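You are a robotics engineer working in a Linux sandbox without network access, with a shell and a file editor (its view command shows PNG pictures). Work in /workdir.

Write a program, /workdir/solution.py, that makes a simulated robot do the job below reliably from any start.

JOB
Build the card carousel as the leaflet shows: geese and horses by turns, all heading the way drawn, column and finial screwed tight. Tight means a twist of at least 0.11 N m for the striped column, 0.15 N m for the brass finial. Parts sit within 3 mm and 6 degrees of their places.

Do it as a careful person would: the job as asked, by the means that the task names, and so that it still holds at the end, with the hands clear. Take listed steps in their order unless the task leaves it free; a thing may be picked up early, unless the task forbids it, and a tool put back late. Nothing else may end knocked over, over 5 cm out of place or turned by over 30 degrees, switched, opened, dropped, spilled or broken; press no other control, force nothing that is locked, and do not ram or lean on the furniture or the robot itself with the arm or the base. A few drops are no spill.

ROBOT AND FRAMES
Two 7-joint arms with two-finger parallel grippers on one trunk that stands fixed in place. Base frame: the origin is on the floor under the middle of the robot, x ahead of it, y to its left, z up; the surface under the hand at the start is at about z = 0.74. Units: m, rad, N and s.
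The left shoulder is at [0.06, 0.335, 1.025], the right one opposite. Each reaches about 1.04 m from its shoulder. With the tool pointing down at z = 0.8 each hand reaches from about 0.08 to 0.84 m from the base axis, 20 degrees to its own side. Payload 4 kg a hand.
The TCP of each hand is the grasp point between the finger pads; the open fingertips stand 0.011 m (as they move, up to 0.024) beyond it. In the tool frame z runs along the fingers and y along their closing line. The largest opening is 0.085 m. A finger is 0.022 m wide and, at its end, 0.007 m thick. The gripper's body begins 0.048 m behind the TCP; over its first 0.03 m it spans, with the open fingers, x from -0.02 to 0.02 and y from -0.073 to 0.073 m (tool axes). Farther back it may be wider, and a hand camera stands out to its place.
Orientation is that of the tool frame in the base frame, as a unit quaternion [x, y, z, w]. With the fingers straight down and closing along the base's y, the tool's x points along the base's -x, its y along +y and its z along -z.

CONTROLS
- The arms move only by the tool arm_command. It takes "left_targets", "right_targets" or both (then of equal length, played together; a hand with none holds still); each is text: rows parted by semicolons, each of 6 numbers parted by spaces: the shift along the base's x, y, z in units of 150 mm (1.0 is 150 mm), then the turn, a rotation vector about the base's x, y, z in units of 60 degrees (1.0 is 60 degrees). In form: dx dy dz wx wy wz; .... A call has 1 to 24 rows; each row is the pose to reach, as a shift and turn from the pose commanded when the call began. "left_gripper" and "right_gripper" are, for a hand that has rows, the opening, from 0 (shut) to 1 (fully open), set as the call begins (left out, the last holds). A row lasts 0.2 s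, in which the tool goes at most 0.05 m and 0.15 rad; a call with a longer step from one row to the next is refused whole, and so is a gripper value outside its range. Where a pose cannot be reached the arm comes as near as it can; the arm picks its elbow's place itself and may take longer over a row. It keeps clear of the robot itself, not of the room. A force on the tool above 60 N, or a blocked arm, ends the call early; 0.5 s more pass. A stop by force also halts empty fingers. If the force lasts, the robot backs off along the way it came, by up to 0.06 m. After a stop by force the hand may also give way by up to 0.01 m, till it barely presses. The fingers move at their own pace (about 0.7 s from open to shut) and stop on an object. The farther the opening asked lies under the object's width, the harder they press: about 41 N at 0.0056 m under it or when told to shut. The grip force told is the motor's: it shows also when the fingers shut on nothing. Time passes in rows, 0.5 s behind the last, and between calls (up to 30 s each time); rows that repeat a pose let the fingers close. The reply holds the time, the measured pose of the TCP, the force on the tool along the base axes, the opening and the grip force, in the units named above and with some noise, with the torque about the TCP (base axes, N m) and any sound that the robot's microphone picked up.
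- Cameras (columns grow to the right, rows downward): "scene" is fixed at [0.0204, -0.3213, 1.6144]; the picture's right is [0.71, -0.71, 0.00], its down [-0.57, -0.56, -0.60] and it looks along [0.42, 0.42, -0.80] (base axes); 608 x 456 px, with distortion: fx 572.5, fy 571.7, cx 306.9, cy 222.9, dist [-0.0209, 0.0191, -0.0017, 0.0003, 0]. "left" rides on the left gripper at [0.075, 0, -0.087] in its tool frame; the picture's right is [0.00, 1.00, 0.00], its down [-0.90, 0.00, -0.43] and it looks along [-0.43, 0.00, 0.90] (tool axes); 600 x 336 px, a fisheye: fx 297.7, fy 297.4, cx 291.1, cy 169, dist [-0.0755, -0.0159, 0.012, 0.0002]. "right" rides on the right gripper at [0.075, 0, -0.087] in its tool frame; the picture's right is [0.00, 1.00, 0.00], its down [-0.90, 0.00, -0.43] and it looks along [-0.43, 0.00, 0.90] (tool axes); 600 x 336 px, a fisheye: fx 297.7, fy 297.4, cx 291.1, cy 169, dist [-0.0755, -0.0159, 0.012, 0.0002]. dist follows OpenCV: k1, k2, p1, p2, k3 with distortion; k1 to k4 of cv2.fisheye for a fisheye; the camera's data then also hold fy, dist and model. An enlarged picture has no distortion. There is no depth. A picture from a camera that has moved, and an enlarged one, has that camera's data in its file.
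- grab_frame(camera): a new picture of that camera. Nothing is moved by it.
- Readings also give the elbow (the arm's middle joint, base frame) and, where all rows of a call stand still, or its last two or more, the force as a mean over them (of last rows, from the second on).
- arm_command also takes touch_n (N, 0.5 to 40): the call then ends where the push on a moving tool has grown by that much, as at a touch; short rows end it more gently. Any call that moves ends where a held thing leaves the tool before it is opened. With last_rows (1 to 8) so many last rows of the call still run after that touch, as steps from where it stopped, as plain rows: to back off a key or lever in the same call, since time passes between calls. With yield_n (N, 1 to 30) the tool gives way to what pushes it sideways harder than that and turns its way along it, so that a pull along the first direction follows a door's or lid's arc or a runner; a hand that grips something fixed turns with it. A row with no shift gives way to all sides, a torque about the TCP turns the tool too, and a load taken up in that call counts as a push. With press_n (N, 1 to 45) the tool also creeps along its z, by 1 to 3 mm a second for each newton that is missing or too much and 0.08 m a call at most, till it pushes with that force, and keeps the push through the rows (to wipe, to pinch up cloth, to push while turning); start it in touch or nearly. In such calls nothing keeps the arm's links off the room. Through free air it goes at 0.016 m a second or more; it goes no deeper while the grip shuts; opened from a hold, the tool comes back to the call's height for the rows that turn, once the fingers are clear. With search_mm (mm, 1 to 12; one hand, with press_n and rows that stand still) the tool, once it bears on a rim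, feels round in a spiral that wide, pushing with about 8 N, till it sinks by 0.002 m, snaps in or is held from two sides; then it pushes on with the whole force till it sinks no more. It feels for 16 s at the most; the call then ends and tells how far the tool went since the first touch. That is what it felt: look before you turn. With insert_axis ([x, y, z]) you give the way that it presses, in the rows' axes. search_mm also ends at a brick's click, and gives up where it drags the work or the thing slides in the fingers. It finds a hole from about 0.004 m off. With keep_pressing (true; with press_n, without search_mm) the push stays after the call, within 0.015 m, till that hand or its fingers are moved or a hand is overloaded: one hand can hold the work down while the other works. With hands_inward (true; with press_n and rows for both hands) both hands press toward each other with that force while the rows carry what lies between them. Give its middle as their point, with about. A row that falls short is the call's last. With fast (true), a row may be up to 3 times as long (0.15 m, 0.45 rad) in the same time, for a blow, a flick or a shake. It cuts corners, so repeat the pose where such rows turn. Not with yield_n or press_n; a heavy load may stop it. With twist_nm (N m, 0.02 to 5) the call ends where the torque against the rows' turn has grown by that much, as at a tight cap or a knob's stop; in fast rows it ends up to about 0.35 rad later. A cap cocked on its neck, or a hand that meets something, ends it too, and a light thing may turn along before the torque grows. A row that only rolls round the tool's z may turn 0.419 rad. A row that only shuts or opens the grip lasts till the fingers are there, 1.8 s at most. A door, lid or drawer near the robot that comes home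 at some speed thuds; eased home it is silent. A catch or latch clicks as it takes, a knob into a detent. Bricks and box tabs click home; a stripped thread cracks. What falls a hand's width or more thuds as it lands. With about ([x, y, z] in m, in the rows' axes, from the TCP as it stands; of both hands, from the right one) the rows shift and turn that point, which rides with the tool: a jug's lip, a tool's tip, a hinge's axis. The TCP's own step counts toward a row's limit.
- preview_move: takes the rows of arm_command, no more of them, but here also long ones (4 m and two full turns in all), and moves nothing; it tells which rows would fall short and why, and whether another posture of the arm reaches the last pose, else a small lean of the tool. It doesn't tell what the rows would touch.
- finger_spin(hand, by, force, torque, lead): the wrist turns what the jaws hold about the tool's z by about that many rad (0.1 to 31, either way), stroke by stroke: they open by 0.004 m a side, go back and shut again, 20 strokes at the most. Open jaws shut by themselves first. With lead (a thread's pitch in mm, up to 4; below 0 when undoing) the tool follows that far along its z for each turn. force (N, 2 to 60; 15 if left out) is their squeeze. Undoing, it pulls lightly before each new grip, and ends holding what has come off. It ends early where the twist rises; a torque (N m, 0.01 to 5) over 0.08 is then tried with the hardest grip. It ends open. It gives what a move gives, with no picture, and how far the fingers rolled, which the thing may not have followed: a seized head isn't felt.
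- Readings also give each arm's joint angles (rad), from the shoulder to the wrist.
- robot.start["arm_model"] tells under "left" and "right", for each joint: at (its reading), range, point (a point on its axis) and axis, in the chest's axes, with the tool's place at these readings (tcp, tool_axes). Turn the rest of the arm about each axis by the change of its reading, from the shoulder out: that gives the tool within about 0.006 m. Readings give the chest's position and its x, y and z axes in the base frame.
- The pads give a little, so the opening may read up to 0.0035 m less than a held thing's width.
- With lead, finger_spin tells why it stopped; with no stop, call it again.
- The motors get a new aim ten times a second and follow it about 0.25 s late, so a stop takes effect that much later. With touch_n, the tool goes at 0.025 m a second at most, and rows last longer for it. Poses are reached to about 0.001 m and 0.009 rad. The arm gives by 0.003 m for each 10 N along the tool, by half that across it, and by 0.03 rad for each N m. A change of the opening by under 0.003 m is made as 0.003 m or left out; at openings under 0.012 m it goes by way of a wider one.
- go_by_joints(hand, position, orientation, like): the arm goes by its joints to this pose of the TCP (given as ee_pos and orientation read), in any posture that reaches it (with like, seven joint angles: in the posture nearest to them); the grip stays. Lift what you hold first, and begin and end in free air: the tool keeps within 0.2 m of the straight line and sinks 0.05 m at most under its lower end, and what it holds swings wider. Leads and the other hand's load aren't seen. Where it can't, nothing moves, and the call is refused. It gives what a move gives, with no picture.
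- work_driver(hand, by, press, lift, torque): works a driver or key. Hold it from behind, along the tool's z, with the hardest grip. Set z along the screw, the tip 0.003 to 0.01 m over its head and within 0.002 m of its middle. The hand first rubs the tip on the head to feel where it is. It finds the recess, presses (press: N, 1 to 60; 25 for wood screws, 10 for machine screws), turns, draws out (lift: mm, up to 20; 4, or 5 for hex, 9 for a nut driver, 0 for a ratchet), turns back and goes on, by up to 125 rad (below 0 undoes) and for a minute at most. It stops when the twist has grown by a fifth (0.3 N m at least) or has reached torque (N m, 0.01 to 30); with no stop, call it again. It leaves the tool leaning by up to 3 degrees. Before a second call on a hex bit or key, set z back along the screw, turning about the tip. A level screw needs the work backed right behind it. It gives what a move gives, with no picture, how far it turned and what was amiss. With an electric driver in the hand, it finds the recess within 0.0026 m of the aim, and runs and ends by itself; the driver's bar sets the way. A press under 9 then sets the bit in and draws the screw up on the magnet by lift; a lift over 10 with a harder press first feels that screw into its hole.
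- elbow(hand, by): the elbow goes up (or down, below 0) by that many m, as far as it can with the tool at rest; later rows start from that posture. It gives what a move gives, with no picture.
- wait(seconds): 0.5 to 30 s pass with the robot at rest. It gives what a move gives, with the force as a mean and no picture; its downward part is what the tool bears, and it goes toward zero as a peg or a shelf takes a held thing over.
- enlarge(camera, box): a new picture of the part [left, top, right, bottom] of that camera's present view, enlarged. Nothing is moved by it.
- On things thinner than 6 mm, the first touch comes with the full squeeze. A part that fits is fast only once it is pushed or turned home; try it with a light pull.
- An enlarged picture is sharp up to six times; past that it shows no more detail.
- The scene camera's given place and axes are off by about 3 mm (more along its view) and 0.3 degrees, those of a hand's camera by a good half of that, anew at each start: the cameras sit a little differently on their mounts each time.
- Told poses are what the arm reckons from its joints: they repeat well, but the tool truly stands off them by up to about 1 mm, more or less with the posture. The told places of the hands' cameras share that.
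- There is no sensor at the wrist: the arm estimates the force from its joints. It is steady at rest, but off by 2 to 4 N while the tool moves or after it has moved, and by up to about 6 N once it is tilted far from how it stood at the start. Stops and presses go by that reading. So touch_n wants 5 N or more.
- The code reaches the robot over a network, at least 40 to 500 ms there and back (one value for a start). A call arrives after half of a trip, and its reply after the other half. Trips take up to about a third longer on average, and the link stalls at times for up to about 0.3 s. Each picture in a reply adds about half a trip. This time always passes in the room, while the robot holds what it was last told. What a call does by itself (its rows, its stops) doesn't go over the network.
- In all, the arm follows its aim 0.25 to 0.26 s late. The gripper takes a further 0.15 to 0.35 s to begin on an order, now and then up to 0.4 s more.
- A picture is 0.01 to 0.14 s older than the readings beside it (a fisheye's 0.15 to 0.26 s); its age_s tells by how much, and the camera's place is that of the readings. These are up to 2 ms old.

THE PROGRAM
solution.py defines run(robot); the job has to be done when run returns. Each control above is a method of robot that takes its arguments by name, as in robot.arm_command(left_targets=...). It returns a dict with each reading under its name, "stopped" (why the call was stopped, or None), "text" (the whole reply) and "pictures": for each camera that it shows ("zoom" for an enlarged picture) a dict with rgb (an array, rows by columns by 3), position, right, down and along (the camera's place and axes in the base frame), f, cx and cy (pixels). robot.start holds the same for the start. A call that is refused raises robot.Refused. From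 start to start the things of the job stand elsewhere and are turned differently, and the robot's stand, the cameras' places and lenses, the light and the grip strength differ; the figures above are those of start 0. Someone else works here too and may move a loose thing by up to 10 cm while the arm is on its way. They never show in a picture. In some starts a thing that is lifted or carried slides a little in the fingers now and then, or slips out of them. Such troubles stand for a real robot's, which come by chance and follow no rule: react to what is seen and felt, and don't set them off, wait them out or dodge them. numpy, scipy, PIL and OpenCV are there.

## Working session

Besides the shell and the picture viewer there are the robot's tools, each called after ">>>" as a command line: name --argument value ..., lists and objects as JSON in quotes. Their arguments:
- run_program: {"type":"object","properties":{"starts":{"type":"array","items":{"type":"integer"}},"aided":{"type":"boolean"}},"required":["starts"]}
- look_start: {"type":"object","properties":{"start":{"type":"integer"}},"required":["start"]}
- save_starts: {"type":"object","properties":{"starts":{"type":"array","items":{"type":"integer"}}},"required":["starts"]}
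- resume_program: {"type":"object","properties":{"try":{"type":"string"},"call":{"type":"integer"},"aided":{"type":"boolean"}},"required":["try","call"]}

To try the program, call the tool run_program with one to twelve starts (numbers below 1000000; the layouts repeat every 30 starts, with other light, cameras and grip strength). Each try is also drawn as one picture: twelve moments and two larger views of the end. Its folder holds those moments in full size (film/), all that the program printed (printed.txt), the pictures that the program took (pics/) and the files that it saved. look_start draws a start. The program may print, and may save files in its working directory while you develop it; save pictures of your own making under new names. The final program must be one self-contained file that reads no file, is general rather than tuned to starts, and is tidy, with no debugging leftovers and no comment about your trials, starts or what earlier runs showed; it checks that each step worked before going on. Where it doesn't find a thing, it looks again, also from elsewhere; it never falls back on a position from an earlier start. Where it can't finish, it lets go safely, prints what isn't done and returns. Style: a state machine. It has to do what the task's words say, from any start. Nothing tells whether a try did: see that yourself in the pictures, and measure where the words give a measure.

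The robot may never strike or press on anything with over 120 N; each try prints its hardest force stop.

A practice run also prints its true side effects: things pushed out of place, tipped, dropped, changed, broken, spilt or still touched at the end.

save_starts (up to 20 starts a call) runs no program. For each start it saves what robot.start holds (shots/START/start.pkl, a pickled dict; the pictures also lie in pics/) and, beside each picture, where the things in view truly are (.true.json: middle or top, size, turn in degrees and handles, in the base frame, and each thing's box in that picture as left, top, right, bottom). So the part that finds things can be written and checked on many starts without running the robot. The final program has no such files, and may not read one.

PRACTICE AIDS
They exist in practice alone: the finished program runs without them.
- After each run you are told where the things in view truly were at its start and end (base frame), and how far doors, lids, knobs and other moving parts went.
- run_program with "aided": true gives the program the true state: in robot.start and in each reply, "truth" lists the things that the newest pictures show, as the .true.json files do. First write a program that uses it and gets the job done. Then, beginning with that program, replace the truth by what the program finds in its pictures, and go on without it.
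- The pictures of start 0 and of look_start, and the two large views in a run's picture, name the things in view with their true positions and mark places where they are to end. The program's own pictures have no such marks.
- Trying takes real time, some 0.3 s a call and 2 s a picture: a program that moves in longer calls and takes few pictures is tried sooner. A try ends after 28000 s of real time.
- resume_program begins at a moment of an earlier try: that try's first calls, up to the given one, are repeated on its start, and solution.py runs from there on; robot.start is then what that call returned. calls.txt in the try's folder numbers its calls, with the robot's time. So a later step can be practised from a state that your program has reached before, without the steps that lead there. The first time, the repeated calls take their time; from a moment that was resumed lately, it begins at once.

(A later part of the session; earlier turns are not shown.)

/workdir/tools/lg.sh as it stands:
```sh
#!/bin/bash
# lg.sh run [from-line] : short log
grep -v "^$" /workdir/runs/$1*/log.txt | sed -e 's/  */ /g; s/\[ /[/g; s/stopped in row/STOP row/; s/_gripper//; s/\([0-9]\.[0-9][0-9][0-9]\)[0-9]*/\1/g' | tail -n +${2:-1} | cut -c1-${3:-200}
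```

```bash
cd /workdir; L=$(grep -n "FIND horse" runs/037_start48/log.txt | sed -n 2p | cut -d: -f1); tools/lg.sh 037_start48 $L 190 | grep -v "preview <" | grep -v glance | head -50; echo; L=$(grep -n "FIND horse" runs/037_start48/log.txt | sed -n 1p | cut -d: -f1); tools/lg.sh 037_start48 $L 190 | grep -v "preview <" | grep -v glance | head -34
```

```text
[542 1345s] == FIND horse 7 t=1074 previews 443
[542 1345s] truth [('dec', 786, 0), ('goo', 824, 0), ('goo', 824, 4), ('goo', 824, 0), ('hor', 824, 0)]
[548 1357s] f103_horse_examine sup 0.70 p [406.1 -158.4 750.4] loc [-1.6 0.7 0. ] rot [-0. -0. -170.] TRUE d[-0. 0. -0.] tilt 0 yaw -90.0 (est lean 0.0 yaw -90)
[548 1358s] f104_horse_fit_freely sup 0.70 p [405.9 -158.1 750.4] loc [-0.3 -0.2 -0. ] rot [-0.2 0.3 -0.1] TRUE d[-0. 0. -0.] tilt 0 yaw -90.0 (est lean 0.4 yaw -90)
[548 1358s] == PICK horse 7 t=1090 previews 448
[548 1362s] plan 0.49 w3 o17 right z [-0.0, -0.57, -0.82] x [0.0, 0.82, -0.57]
[550 1364s] r {'right': 0.2} p [406.3 -154.8 903.4] F [0.7 -0.3 -2.1] Tz -0.03 w 17.2 g 0 
[551 1365s] f105_horse_last_look sup 0.60 p [405.9 -158.4 750.4] loc [0. -0.2 0. ] rot [0. 0. -0.1] TRUE d[0. 0. -0.] tilt 0 yaw -90.0 (est lean 0.0 yaw -90)
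[553 1367s] r {'touch_n': 10} p [406.3 -153.8 852.8] F [2.9 -1.8 -2.7] Tz -0.23 w 17.2 g 0 
[554 1371s] r {'right': 0.0} p [406.4 -153.8 852.8] F [3.3 -2. -2.7] Tz -0.23 w 2.8 g 31 
[555 1376s] == MOUNT horse 7 t=1104 previews 453
[559 1387s] f106_horse_locate_carousel sup 0.28 p [431.7 72.5 773. ] loc [0.5 -0.7 0. ] rot [0. 0. 0.1] 
[563 1395s] f107_horse_measure_mouth sup 0.44 p [479.9 94.9 783.9] loc [0.9 0.7 0. ] rot [0. 0. -0.] 
[563 1395s] f108_horse_measure_foot sup 0.77 p [487.8 75. 809.8] loc [-12. 1. -0.] rot [-0. 0. 0.] TRUE d[-3. 12. -0.] tilt 5 yaw 114.0 (est lean 5.2 yaw -246)
[565 1398s] r {'touch_n': 9} p [478.3 100.8 895.3] F [0.8 0. 2.2] Tz 0.14 w 2.8 g 31 
[567 1400s] r {'touch_n': 9} p [479.7 101.3 888.7] F [0.8 -0.6 2.7] Tz 0.06 w 2.8 g 30 
[569 1406s] r {'touch_n': 6} p [480.2 101.6 883.4] F [0.6 -0.7 4.5] Tz 0.02 w 2.8 g 31 STOP row 8 (right hand): the force on the tool changed by as much as was asked; the 
[570 1412s] r {'touch_n': 8} p [480.1 101.6 883.3] F [-0.2 0. 4.6] Tz -0.03 w 2.8 g 30 STOP row 6 (right hand): the force on the tool changed by as much as was asked; the 
[571 1418s] == MOUNT horse 7 t=1129 previews 457
[571 1418s] == RELAY horse 7 t=1129 previews 457
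[577 1430s] r {'touch_n': 9} p [405.7 -165.3 868. ] F [1.9 -1.9 -1.6] Tz -0.21 w 2.8 g 30 
[579 1432s] r {'touch_n': 9} p [405.6 -164.9 863. ] F [1.8 -1.3 -1.3] Tz -0.21 w 2.8 g 30 
[581 1437s] r {'touch_n': 6} p [405.8 -164.4 862.4] F [1.4 -0.6 -0.1] Tz -0.22 w 2.8 g 31 STOP row 5 (right hand): the force on the tool changed by as much as was asked; the 
[582 1442s] r {'touch_n': 8} p [406.3 -164.1 862.4] F [1.8 -0.3 0.4] Tz -0.26 w 2.8 g 31 STOP row 5 (right hand): the force on the tool changed by as much as was asked; the 
[583 1446s] r {'right': 0.2} p [406.1 -165.1 862.4] F [2. -1.1 -0.6] Tz -0.26 w 16.8 g 0 
[584 1449s] == FIND horse 7 t=1148 previews 459
[584 1449s] truth [('dec', 786, 0), ('goo', 824, 0), ('goo', 824, 4), ('goo', 824, 0), ('hor', 824, 0)]
[588 1457s] f109_horse_examine sup 0.20 p [416. -157. 750.4] loc [-1.4 10.1 0. ] rot [0. 0. -42.9] TRUE d[45. -11. -40.] tilt 90 yaw -90.0 (est lean 0.0 yaw -133)
[588 1458s] f110_horse_fit_freely sup 0.22 p [411.1 -158.9 746.4] loc [4.7 -2.3 -4. ] rot [-7.2 -8.1 -4.6] TRUE d[40. -10. -35.] tilt 90 yaw -90.0 (est lean 10.8 yaw -138)
[588 1458s] !! TROUBLE the horse is not in sight
[588 1458s] == RECOVER horse 7 t=1156 previews 463
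[589 1461s] == SURVEY horse 7 t=1161 previews 463
[592 1465s] l {'left': 1.0} p [368.6 201.7 1032. ] F [0.3 1.3 0.6] Tz -0.03 w 85.3 g 0 
[602 1476s] r {'right': 1.0} p [369.4 -137.6 1032.1] F [1.7 -1. 0.2] Tz 0.06 w 85.3 g 0 
[609 1482s] TRUTH [([0.461, -0.168, 0.761], -90.0, 90), ([0.39, 0.103, 0.824], -127.0, 0), ([0.406, -0.233, 0.801], -90.0, 0)]
[609 1484s] mat [377. 75. 749.] 0 leaflet [603. 75. 740.] 0 base [435. 73. 783.]; horse [481. -157. 801.]; horse [407. -233. 801.]; canopy [483. 337. 773.]; finial [361. -41. 762.]; flag [29
[609 1484s] == FIND horse 7 t=1192 previews 481
[609 1484s] truth [('dec', 786, 0), ('goo', 824, 0), ('goo', 824, 4), ('goo', 824, 0), ('hor', 824, 0)]
[614 1494s] f111_horse_examine sup 0.24 p [472.7 -157.8 750.4] loc [3.6 -7.6 0. ] rot [-0. -0. -113.8] TRUE d[-12. -10. -40.] tilt 90 yaw -90.0 (est lean 0.0 yaw -224)
[614 1495s] f112_horse_fit_freely sup 0.28 p [463.8 -150.7 746. ] loc [11.3 1. -4.4] rot [3. -8.7 -1.7] TRUE d[-10. -14. -35.] tilt 90 yaw -90.0 (est lean 9.2 yaw -225)
[618 1503s] f113_horse_examine sup 0.24 p [426. -159.3 750.4] loc [8.5 10.1 0. ] rot [0. 0. 24.2] TRUE d[35. -9. -40.] tilt 90 yaw -90.0 (est lean 0.0 yaw -36)
[618 1504s] f114_horse_fit_freely sup 0.17 p [426.7 -164.1 745.9] loc [3.3 -3.5 -4.5] rot [-7.9 0.4 -5.5] TRUE d[30. -9. -35.] tilt 90 yaw -90.0 (est lean 7.9 yaw -41)
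[623 1517s] f115_horse_examine sup 0.34 p [417.8 -5.5 750.4] loc [6.2 -3.8 0. ] rot [-0. -0. -114.8] TRUE d[-28. 109. 23.] tilt 0 yaw -127.0 (est lean 0.0 yaw -35)
[623 1518s] f116_horse_fit_freely sup 0.25 p [424.2 -1. 754.2] loc [2.6 7.4 3.8] rot [3.9 7.6 4.6] TRUE d[-38. 110. 20.] tilt 0 yaw -127.0 (est lean 8.5 yaw -30)
[628 1528s] f117_horse_examine sup 0.23 p [448.2 -162.3 750.4] loc [1.2 2.7 0. ] rot [0. 0. 104.8] TRUE d[13. -6. -40.] tilt 90 yaw -90.0 (est lean 0.0 yaw -255)
[628 1529s] f118_horse_fit_freely sup 0.24 p [447.7 -169.2 745.7] loc [-6.6 2.3 -4.7] rot [4.4 5.7 7.4] TRUE d[11. -5. -35.] tilt 90 yaw -90.0 (est lean 7.2 yaw -248)
[628 1529s] !! TROUBLE the horse is not in sight
[628 1529s] == RECOVER horse 7 t=1240 previews 501

[508 1262s] == FIND horse 6 t=1009 previews 419
[508 1262s] truth [('dec', 786, 0), ('goo', 824, 0), ('goo', 824, 0), ('goo', 824, 0)]
[513 1272s] f094_horse_examine sup 0.47 p [486. -82.8 750.4] loc [-0.3 0.9 0. ] rot [0. 0. 11.] TRUE d[0. -0. -0.] tilt 0 yaw -90.0 (est lean 0.0 yaw -89)
[513 1273s] f095_horse_fit_freely sup 0.51 p [486.1 -82.6 750.1] loc [-0.2 0.1 -0.3] rot [0.1 0.3 -0.3] TRUE d[-0. -0. 0.] tilt 0 yaw -90.0 (est lean 0.3 yaw -89)
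[513 1273s] == PICK horse 6 t=1021 previews 423
[514 1280s] plan 1.81 w3 o17 left z [0.01, -0.57, -0.82] x [-0.01, 0.82, -0.57]
[517 1284s] l {'left': 0.2} p [485.9 -78. 903.6] F [-0.8 0.5 0.4] Tz 0.12 w 16.8 g 0 
[518 1285s] f096_horse_last_look sup 0.67 p [485.9 -82.8 750.4] loc [-0. -0. 0.] rot [0. 0. -1.4] TRUE d[0. -0. -0.] tilt 0 yaw -90.0 (est lean 0.0 yaw -90)
[520 1288s] l {'touch_n': 10} p [486. -79. 852.8] F [1.2 0.3 0.8] Tz 0.15 w 16.8 g 0 
[521 1292s] l {'left': 0.0} p [486. -78.9 852.9] F [1.3 0.3 1. ] Tz 0.16 w 2.8 g 31 
[522 1297s] == MOUNT horse 6 t=1043 previews 431
[525 1304s] f097_horse_locate_carousel sup 0.57 p [431.9 72.5 773. ] loc [-0.2 1.7 0. ] rot [0. 0. -1.6] 
[529 1311s] f098_horse_measure_mouth sup 0.75 p [389.5 102.5 783. ] loc [1.7 -0. 0. ] rot [0. 0. -0.] 
[529 1311s] f099_horse_measure_foot sup 1.00 p [391.3 104.4 808.1] loc [-1.1 0. 0. ] rot [0. 0. 0.] TRUE d[-0. -2. 0.] tilt 0 yaw -127.0 (est lean 1.5 yaw -127)
[531 1314s] l {'touch_n': 9} p [390.9 104.9 893.2] F [1.1 1.2 2.1] Tz 0.11 w 2.8 g 30 
[533 1317s] l {'touch_n': 9} p [391.6 105. 888.6] F [1.3 1. 2. ] Tz 0.19 w 2.8 g 31 
[535 1323s] l {'touch_n': 6} p [391.6 104.9 875.7] F [0.8 2.7 1.7] Tz 0.20 w 2.8 g 31 
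[536 1326s] l {'left': 0.2} p [391.5 104.8 875.8] F [0.7 2.1 1.1] Tz 0.18 w 16.8 g 0 
[537 1330s] == CHECK horse 6 t=1063 previews 435
[539 1334s] f100_horse_locate_carousel sup 0.50 p [431. 72.9 773. ] loc [0.7 1.6 0. ] rot [0. 0. 1.] 
[542 1344s] f101_horse_inspect sup 0.47 p [389.7 102.3 773.5] loc [0.2 0.8 -0. ] rot [-0.3 0. 5.6] TRUE d[0. -0. -0.] tilt 0 yaw -127.0 (est lean 0.0 yaw -114)
[542 1345s] f102_horse_fit_freely sup 0.20 p [390.7 101.4 769.9] loc [0.1 1.1 -3.6] rot [0.8 0.2 6.3] TRUE d[-0. 1. 2.] tilt 0 yaw -127.0 (est lean 0.0 yaw -63)
[542 1345s] == FIND horse 7 t=1074 previews 443
[542 1345s] truth [('dec', 786, 0), ('goo', 824, 0), ('goo', 824, 4), ('goo', 824, 0), ('hor', 824, 0)]
[548 1357s] f103_horse_examine sup 0.70 p [406.1 -158.4 750.4] loc [-1.6 0.7 0. ] rot [-0. -0. -170.] TRUE d[-0. 0. -0.] tilt 0 yaw -90.0 (est lean 0.0 yaw -90)
[548 1358s] f104_horse_fit_freely sup 0.70 p [405.9 -158.1 750.4] loc [-0.3 -0.2 -0. ] rot [-0.2 0.3 -0.1] TRUE d[-0. 0. -0.] tilt 0 yaw -90.0 (est lean 0.4 yaw -90)
[548 1358s] == PICK horse 7 t=1090 previews 448
[548 1362s] plan 0.49 w3 o17 right z [-0.0, -0.57, -0.82] x [0.0, 0.82, -0.57]
[550 1364s] r {'right': 0.2} p [406.3 -154.8 903.4] F [0.7 -0.3 -2.1] Tz -0.03 w 17.2 g 0 
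[551 1365s] f105_horse_last_look sup 0.60 p [405.9 -158.4 750.4] loc [0. -0.2 0. ] rot [0. 0. -0.1] TRUE d[0. 0. -0.] tilt 0 yaw -90.0 (est lean 0.0 yaw -90)
[553 1367s] r {'touch_n': 10} p [406.3 -153.8 852.8] F [2.9 -1.8 -2.7] Tz -0.23 w 17.2 g 0 
[554 1371s] r {'right': 0.0} p [406.4 -153.8 852.8] F [3.3 -2. -2.7] Tz -0.23 w 2.8 g 31 
[555 1376s] == MOUNT horse 7 t=1104 previews 453
[559 1387s] f106_horse_locate_carousel sup 0.28 p [431.7 72.5 773. ] loc [0.5 -0.7 0. ] rot [0. 0. 0.1] 
```

```bash
cd /workdir && wc -l src/*.py && ls tools runs | head -100
```

```text
   194 src/00_head.py
   254 src/10_vision.py
   130 src/15_survey.py
   120 src/20_shapes.py
   208 src/25_kinds.py
   225 src/30_hand.py
   207 src/35_room.py
   220 src/40_plan.py
   178 src/45_eyes.py
   351 src/50_job.py
  2087 total
runs:
002_start1
004_start0
005_start0
006_start10
007_start10
008_start13
009_start13
010_start13
011_start13
012_start13
013_start13
014_start13
015_start30
015_start31
016_start32
016_start33
016_start34
016_start35
016_start36
016_start37
016_start38
016_start39
016_start40
016_start41
016_start42
016_start43
017_start0
018_start7
019_start13
020_start13
021_start13
022_start13
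023_start13
024_start13
025_start13
026_start13
027_start13
028_start13
029_start13
030_start13
031_start13
032_start13
033_start0
033_start3
033_start7
034_start1
034_start10
034_start11
034_start14
034_start15
034_start2
034_start25
034_start26
034_start28
034_start3
034_start4
034_start8
035_start43
035_start44
035_start45
035_start46
035_start47
035_start48
036_start48
037_start43
037_start45
037_start48

tools:
__pycache__
build.sh
dev.py
devhook.py
dry.py
ed.py
fit0.py
lg.sh
lib.py
mont.py
off.py
raw.py
sol.sh
st.sh
sv.py
tab.py
tsv.py
warp.py
xf.py
xp.py
```

```bash
cd /workdir && cat src/00_head.py src/10_vision.py
```

```text
"""Builds the card carousel of the leaflet, with two arms and their hand cameras.

The program is a state machine that takes each part of the leaflet through the states PICK, MOUNT,
SCREW and CHECK. Parts are spotted by their colours in wide pictures and measured by their outlines
in enlarged ones. A state that does not work out raises Trouble, which leads to RECOVER.

Lengths are in metres and angles in radians, in the robot's base frame.
"""
from collections import Counter
from dataclasses import dataclass, field, replace
from enum import Enum, auto
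from functools import lru_cache, partial
from heapq import heapify, heappop, heappush
from typing import Callable

import cv2
import numpy as np
from scipy.ndimage import gaussian_filter1d
from scipy.optimize import least_squares
from scipy.spatial.transform import Rotation

MM = 0.001
DEG = np.pi / 180
EX, EY, EZ = np.eye(3)

# The workplace.
TABLE_Z, MAT_Z = 0.740, 0.749
MAT_HALF = np.array([165, 390]) * MM
LEAFLET_HALF_WIDTH, LEAFLET_LENGTH, LEAFLET_LEAN = 210 * MM, 305 * MM, 30 * DEG
HOLDER_TOP = MAT_Z + 11 * MM

# The kit.
BASE_RADIUS, BASE_HEIGHT, BASE_BEVEL = 76 * MM, 20 * MM, 2 * MM
SHAFT_RADIUS, SHAFT_BEVEL, SPINDLE_LENGTH, BORE_RADIUS = 4 * MM, 1 * MM, 43 * MM, 4.5 * MM
WASHER_RADIUS, WASHER_HEIGHT = 16 * MM, 4 * MM
DECK_RADIUS, DECK_HEIGHT, DECK_HUB_RADIUS, DECK_HUB_HEIGHT = 70 * MM, 10 * MM, 15 * MM, 16 * MM
SLOT_CIRCLE, SLOT_LENGTH, SLOT_WIDTH = 52 * MM, 14.6 * MM, 3.3 * MM
COLUMN_RADIUS, COLUMN_HEIGHT, ROD_LENGTH = 15 * MM, 78 * MM, 53 * MM
CANOPY_RADIUS, CANOPY_RIM, CANOPY_HEIGHT = 77.8 * MM, 8 * MM, 48 * MM
CANOPY_HUB_RADIUS, CANOPY_HUB_HEIGHT, CANOPY_SKIRT = 12 * MM, 14 * MM, 5.5 * MM
FINIAL_RADIUS, FINIAL_WAIST, FINIAL_HEIGHT = 12 * MM, 14 * MM, 27 * MM
FINIAL_TOP_RADIUS, FINIAL_BORE = 7 * MM, 2.75 * MM
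FIGURE_HEIGHT, FIGURE_THICKNESS, TAB_LENGTH = 92 * MM, 3 * MM, 9.6 * MM
FLAG_RADIUS, FLAG_LENGTH = 2.5 * MM, 57 * MM

# Heights in the finished carousel.
BASE_TOP = MAT_Z + BASE_HEIGHT
SPINDLE_TOP = BASE_TOP + SPINDLE_LENGTH
DECK_TOP = BASE_TOP + WASHER_HEIGHT + DECK_HEIGHT
COLUMN_TOP = DECK_TOP + DECK_HUB_HEIGHT + 0.5 * MM + COLUMN_HEIGHT
ROD_TOP = COLUMN_TOP + ROD_LENGTH
CANOPY_TOP = ROD_TOP - 10.5 * MM
FINIAL_TOP = CANOPY_TOP + FINIAL_HEIGHT
FLAG_DEPTH = 13 * MM
THREAD_LENGTH = 3.5 * MM
UPRIGHT = 2 * DEG  # the greatest lean of a figure that is left as it is

# The robot.
SHOULDER = {"left": np.array([0.06, 0.335, 1.025]), "right": np.array([0.06, -0.335, 1.025])}
UPPER_ARM, FOREARM, WRIST_TO_TCP = 0.4207, 0.3144, 0.3095
FULL_OPENING, FINGER_WIDTH = 85 * MM, 22 * MM


class Trouble(Exception):
    """A step did not work out."""


# ---------------------------------------------------------------- geometry

def unit(v):
    return np.asarray(v, float) / np.linalg.norm(v, axis=-1, keepdims=True)


def dot(a, b):
    return (a * b).sum(-1)


def heading(angle):
    """The level unit vector at this angle from the base's x."""
    return np.array([np.cos(angle), np.sin(angle), 0.0])


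def bearing(v):
    return np.arctan2(v[1], v[0])


def wrap(angle, period=2 * np.pi):
    return (angle + period / 2) % period - period / 2


def angle_about(axis, a, b):
    """The angle from a to b, both square to the axis."""
    return np.arctan2(dot(np.cross(a, b), axis), dot(a, b))


def at_height(point, z):
    return np.array([point[0], point[1], z])


def level_distance(a, b):
    return np.hypot(a[0] - b[0], a[1] - b[1])


def turn(vector):
    """The rotation matrix of a rotation vector."""
    return cv2.Rodrigues(np.asarray(vector, float))[0]


def turn_vector(matrix):
    return Rotation.from_matrix(matrix).as_rotvec()


def turn_onto(a, b):
    """The least rotation that takes direction a to direction b."""
    axis = np.cross(unit(a), unit(b))
    sine = np.linalg.norm(axis)
    return turn(axis / max(sine, 1e-12) * np.arctan2(sine, unit(a) @ unit(b)))


def turns(vectors):
    return Rotation.from_rotvec(vectors).as_matrix()


def turn_between(a, b):
    return np.arccos(np.clip(((a.R * b.R).sum((-1, -2)) - 1) / 2, -1, 1))


def tool_axes(yaw, tilt=0.0):
    """Fingers down, camera towards the robot; leant by tilt to the camera's side, then yawed."""
    return turn(yaw * EZ) @ turn(-tilt * EY) @ np.diag([-1.0, 1.0, -1.0])


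def millimetres(*values):
    return np.array(values, float) * MM


def degrees(start, stop, step):
    return np.arange(start, stop, step) * DEG


class Pose:
    """A rigid frame: its origin p and the matrix R whose columns are its axes."""

    def __init__(self, p=(0, 0, 0), R=np.eye(3)):
        self.p, self.R = np.array(p, float), np.array(R, float)

    @staticmethod
    def stack(poses):
        """Many poses as one, so that they can be multiplied from the right at once."""
        return Pose([pose.p for pose in poses], [pose.R for pose in poses])

    def __getitem__(self, index):
        return Pose(self.p[index], self.R[index])

    def __matmul__(self, other):
        return Pose(self.p + self.R @ other.p, self.R @ other.R)

    def point(self, local):
        return self.p + np.asarray(local, float) @ self.R.T

    def inverse(self):
        return Pose(-self.R.T @ self.p, self.R.T)

    def shifted(self, by):
        return Pose(self.p + by, self.R)

    def turned(self, vector, pivot):
        rotation = turn(vector)
        return Pose(pivot + rotation @ (self.p - pivot), rotation @ self.R)

    def nudged(self, six):
        """Shifted and turned a little in its own axes."""
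        return self @ Pose(six[:3], turn(six[3:]))

    def spun(self, angle):
        """Turned about the upright through its origin."""
        return self.turned(angle * EZ, self.p)

    def erect(self):
        """Turned the least way that makes z point up."""
        return Pose(self.p, turn_onto(self.R[:, 2], EZ) @ self.R)

    @property
    def lean(self):
        return np.arccos(np.clip(self.R[2, 2], -1, 1))

    @property
    def yaw(self):
        return bearing(self.R[:, 1]) - np.pi / 2


CAMERA = Pose([0.075, 0.0, -0.0877], np.array([[0, 1, 0], [-0.9028, 0, -0.43], [-0.43, 0, 0.9028]]).T)




# ---------------------------------------------------------------- pictures

def through_fisheye(local, distortion):
    """Where points in a fisheye camera's axes are seen, in focal lengths from the picture's middle."""
    angle = np.minimum(np.arctan2(np.hypot(local[..., 0], local[..., 1]), local[..., 2]), 1.4)
    bent = angle * np.polyval(np.append(distortion[::-1], 1), angle ** 2)
    return bent[..., None] * unit(local[..., :2] + 1e-9)


class View:
    """A picture of a hand's camera, whole (a fisheye) or enlarged, with the poses of camera and tool."""

    def __init__(self, picture, mount_error):
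        self.rgb = picture["rgb"].astype(np.float32)
        axes = np.array([picture["right"], picture["down"], picture["along"]]).T
        self.told = Pose(picture["position"], Rotation.from_matrix(axes).as_matrix())
        self.tool = self.told @ CAMERA.inverse()
        self.f = picture["f"]
        self.middle = np.array([picture["cx"], picture["cy"]])
        self.fisheye = picture["dist"] if picture.get("model") == "fisheye" else None
        self.set_mount(mount_error)

    def set_mount(self, mount_error):
        self.camera = self.told.nudged(mount_error)
        self.eye = self.camera.p

    def project(self, points):
        local = (np.asarray(points) - self.eye) @ self.camera.R
        if self.fisheye is not None:
            return self.f * through_fisheye(local, self.fisheye) + self.middle
        return self.f * local[..., :2] / np.maximum(local[..., 2:], 1e-3) + self.middle

    def pixels_per_metre(self, point):
        return self.f / max((point - self.eye) @ self.camera.R[:, 2], 1e-3)

    def sample(self, pixels, image=None):
        """The values at these pixels; NaN outside the picture."""
        image = self.rgb if image is None else image
        flat = np.asarray(pixels, np.float32).reshape(-1, 2)
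        padded = np.pad(flat, ((0, -len(flat) % 1024), (0, 0))).reshape(-1, 1024, 2)
        values = cv2.remap(image, padded, None, cv2.INTER_LINEAR, borderValue=(np.nan,) * 4)
        return values.reshape((-1,) + image.shape[2:])[:len(flat)].reshape(np.shape(pixels)[:-1] + image.shape[2:])

    def colours(self, points):
        return self.sample(self.project(points))

    def blind(self, points):
        """Takes out of the picture what lies behind the body that these points span."""
        ahead = points[(points - self.eye) @ self.camera.R[:, 2] > 10 * MM]
        hidden = np.zeros(self.rgb.shape[:2], np.uint8)
        if len(ahead) > 2:
            cv2.fillConvexPoly(hidden, cv2.convexHull(self.project(ahead).astype(np.int32)), 1)
        self.rgb[hidden > 0] = np.nan


# ---------------------------------------------------------------- outlines
# An outline is an array (n, 2, 3): points on the edges of a part, each with its edge's direction.
# A shape is a function that gives a part's outline as an eye sees it, both in the part's frame.

def arc(centre, radius, count, start=0.0, end=2 * np.pi):
    angle = start + (np.arange(count) + 0.5) * (end - start) / count
    outward = np.stack([np.cos(angle), np.sin(angle), 0 * angle], 1)
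    return np.stack([np.asarray(centre) + radius * outward, np.cross(EZ, outward)], 1)


def circle(z, radius, count):
    return arc(z * EZ, radius, count)


def line(a, b, count):
    a, b = np.asarray(a, float), np.asarray(b, float)
    share = (np.arange(count)[:, None] + 0.5) / count
    return np.stack([a + share * (b - a), np.tile(unit(b - a), (count, 1))], 1)


def polygon(corners, spacing):
    """The edges from corner to corner."""
    return np.concatenate([line(a, b, max(1, int(np.linalg.norm(b - a) / spacing)))
                           for a, b in zip(corners[:-1], corners[1:])])


def flanks(eye, radius, low, high, count, narrowing=0.0):
    """The two sides of a cylinder or cone about z, as seen from the eye; none if it is seen end on."""
    off_axis, at_eye = np.hypot(eye[0], eye[1]), radius - narrowing * (eye[2] - low) / (high - low)
    if off_axis < abs(at_eye) + 0.1 * abs(eye[2] - high):
        return np.zeros((0, 2, 3))
    sides = [heading(bearing(eye) + sign * np.arccos(at_eye / off_axis)) for sign in (-1, 1)]
    return np.concatenate([line(radius * side + low * EZ, (radius - narrowing) * side + high * EZ, count)
                           for side in sides])


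def facing_arc(eye, z, radius, count, far=False, half_span=75 * DEG):
    """The part of a circle about z that is nearest to the eye, or farthest from it."""
    middle = bearing(eye) + (np.pi if far else 0.0)
    return arc(z * EZ, radius, count, middle - half_span, middle + half_span)


def steepness(eye, z):
    """The tangent of the angle at which the eye looks down on the point of the axis at this height."""
    return (eye[2] - z) / max(np.hypot(eye[0], eye[1]), MM)


def rim(eye, z, radius, count, side=1):
    """The upper or lower rim of a cylinder about z: all of it if its face is well seen, else its near side."""
    return circle(z, radius, 2 * count) if side * steepness(eye, z) > 0.3 else facing_arc(eye, z, radius, count)


def placed(outline, pose):
    return np.stack([pose.point(outline[:, 0]), outline[:, 1] @ pose.R.T], 1)


def moved(shape, pose):
    back = pose.inverse()
    return lambda eye: placed(shape(back.point(eye)), pose)


def raised(shape, z):
    return moved(shape, Pose(z * EZ))


def joined(*shapes):
    return lambda eye: np.concatenate([shape(eye) for shape in shapes])


def seen_outline(shape, pose, view):
    return moved(shape, pose)(view.eye)


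def leeway(x=0.0, y=0.0, z=0.0, about=(0, 0, 0)):
    """How far a pose may be off: three shifts in millimetres and three turns in degrees."""
    return np.append(millimetres(x, y, z), np.array(about) * DEG)


def image_normals(view, points, directions):
    """Where edges are in the picture, and the directions along them and across them."""
    pixels = view.project(points)
    along = unit(view.project(points + 1e-4 * directions) - pixels + 1e-12)
    return pixels, along, along[..., ::-1] * [1, -1]


class Edges:
    """For each point of an outline, the picture's edge that lies across it within reach (pixels)."""

    def __init__(self, view, outline, reach):
        pixels, along, self.normals = image_normals(view, outline[:, 0], outline[:, 1])
        steps = np.arange(-reach - 2.5, reach + 2.51, 0.5)
        grid = (pixels[:, None, None] + steps[:, None, None] * self.normals[:, None, None]
                + np.array([-1.5, 0, 1.5])[:, None] * along[:, None, None])
        profile = np.sqrt(view.sample(grid).mean(2) + 8)
        slope = np.linalg.norm(gaussian_filter1d(profile, 2, axis=1, order=1), axis=2)[:, 4:-4]
        steps = steps[4:-4]
        self.in_view = np.isfinite(slope).all(1)
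        slope = np.nan_to_num(slope)
        peak = (slope[:, 1:-1] >= slope[:, :-2]) & (slope[:, 1:-1] > slope[:, 2:])
        merit = peak * np.minimum(slope[:, 1:-1], 0.5) * (1 - 0.5 * (steps[1:-1] / reach) ** 2)
        best, rows = merit.argmax(1) + 1, np.arange(len(pixels))
        before, top, after = (slope[rows, best + k] for k in (-1, 0, 1))
        offset = steps[best] + 0.25 * (before - after) / np.minimum(before - 2 * top + after, -1e-9)
        self.found = self.in_view & peak.any(1) & (top > 0.05)
        self.pixels = pixels + np.where(self.found, offset, 0)[:, None] * self.normals

    def misfit(self, view, outline):
        return ((view.project(outline[:, 0]) - self.pixels) * self.normals).sum(1)[self.found]


def fit(views, shape, pose, freedom, frame):
    """Fits a part's outline to the edges close by.

    freedom holds how far the pose may be off, as three shifts and three turns in the frame's axes
    and about its origin. Returns the pose and the share of the outline that has an edge on it.
    """
    free = freedom > 0
    in_frame = frame.inverse() @ pose

    def posed(values):
        six = np.zeros(6)
        six[free] = values * freedom[free]
        return frame.nudged(six) @ in_frame

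    def misfits(values):
        return np.concatenate([e.misfit(v, placed(o, posed(values))) for v, o, e in zip(views, outlines, edges)])

    values, scale = np.zeros(free.sum()), np.mean([view.pixels_per_metre(pose.p) for view in views])
    for reach in (1.5 * MM, 0.7 * MM, 0.4 * MM):
        span = max(2.0, np.ceil(reach * scale))
        outlines = [shape(posed(values).inverse().point(view.eye)) for view in views]
        edges = [Edges(view, placed(outline, posed(values)), span) for view, outline in zip(views, outlines)]
        values = least_squares(lambda x: np.append(misfits(x) / max(0.5, 0.2 * span), x), values,
                               loss="cauchy", max_nfev=25).x
    on_edge = np.abs(misfits(values)) < max(0.9, 0.2 * MM * scale)
    return posed(values), on_edge.sum() / sum(max(e.in_view.sum(), 0.6 * len(e.in_view)) for e in edges)


class Slopes:
    """A picture's changes of colour, blurred over a length at some point."""

    def __init__(self, view, point, length):
        self.view = view
        blur = max(1.0, length * view.pixels_per_metre(point))
        smooth = cv2.GaussianBlur(np.sqrt(np.nan_to_num(view.rgb) + 8), (0, 0), blur)
        hidden = cv2.dilate(np.isnan(view.rgb[..., :1]).astype(np.uint8), np.ones((2 * int(blur) + 1,) * 2))
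        smooth[hidden > 0] = np.nan
        self.across, self.down = (cv2.Sobel(smooth, cv2.CV_32F, dx, 1 - dx) * blur / 8 for dx in (1, 0))

    def along(self, outline, poses):
        """How well the outline lies on edges at each of the stacked poses, from 0 to 1."""
        points, directions = (outline[:, k] @ poses.R.transpose(0, 2, 1) for k in (0, 1))
        pixels, _, normals = image_normals(self.view, poses.p[:, None] + points, directions)
        slope = (self.view.sample(pixels, self.across) * normals[..., :1]
                 + self.view.sample(pixels, self.down) * normals[..., 1:])
        strength = np.nan_to_num(np.sqrt(dot(slope, slope)), nan=0.05)
        return (strength / (strength + 0.3)).mean(1)


def find(views, shape, guess, spans, frame=None, blank=None):
    """Finds a part by its outline; returns its pose and the share of the outline that has an edge on it.

    spans holds how far the guess may be off, as three shifts and three turns in the axes of the frame
    (or of the guess) and about its origin. blank is a further outline, on which no edges should lie.
    A swarm of poses is sifted on ever sharper pictures, and the best of them is fitted.
    """
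    frame, spans = frame or guess, np.asarray(spans, float)
    in_frame, random = frame.inverse() @ guess, np.random.default_rng(0)
    size = np.linalg.norm(in_frame.point(shape(guess.inverse().point(views[0].eye))[:, 0]), axis=1).max()
    sweeps = spans * np.repeat([1, 0.6 * size], 3)
    free = np.flatnonzero(spans)
    count = 30 * int(np.clip(np.prod(sweeps[free] / (2.5 * MM)), 10 * len(free), 150))
    coarse = min((np.prod(2 * sweeps[free]) / count) ** (1 / len(free)), 4 * MM)
    swarm, best = random.uniform(-1, 1, (count, 6)), guess
    for step in np.geomspace(coarse, min(coarse, 0.4 * MM), 2 * len(free)):
        poses = Pose(frame.point(swarm[:, :3] * spans[:3]), frame.R @ turns(swarm[:, 3:] * spans[3:])) @ in_frame
        scores = np.zeros(count)
        for view in views:
            slopes, eye = Slopes(view, frame.p, step / 2), best.inverse().point(view.eye)
            scores += slopes.along(shape(eye)[::1 + (step > MM)], poses)
            scores -= 0.4 * slopes.along(blank(eye), poses) if blank else 0
        fittest = np.argsort(-scores)[:count // 30]
        best, swarm = poses[fittest[0]], np.tile(swarm[fittest], (30, 1))
        steps = random.normal(size=(count, 6)) * step / np.maximum(sweeps, step) * (np.arange(count) >= len(fittest))[:, None]
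        swarm = np.clip(swarm + steps * random.uniform(0, 1.5, (count, 1)), -1, 1)
        leaps = np.arange(2 * count // 3, count)
        swarm[leaps, random.choice(free, len(leaps))] = random.uniform(-1, 1, len(leaps))
    return fit(views, shape, best, np.minimum(spans / 2, np.repeat([3 * MM, 3 * DEG], 3)), best @ in_frame.inverse())


def grid(step, *spans):
    """Shifts on a grid that reaches to either side along each of the spanning vectors."""
    shifts = np.zeros((1, 3))
    for span in spans:
        count = round(np.linalg.norm(span) / step)
        shifts = (shifts[:, None] + np.arange(-count, count + 1)[:, None] * step * unit(span)).reshape(-1, 3)
    return shifts
```

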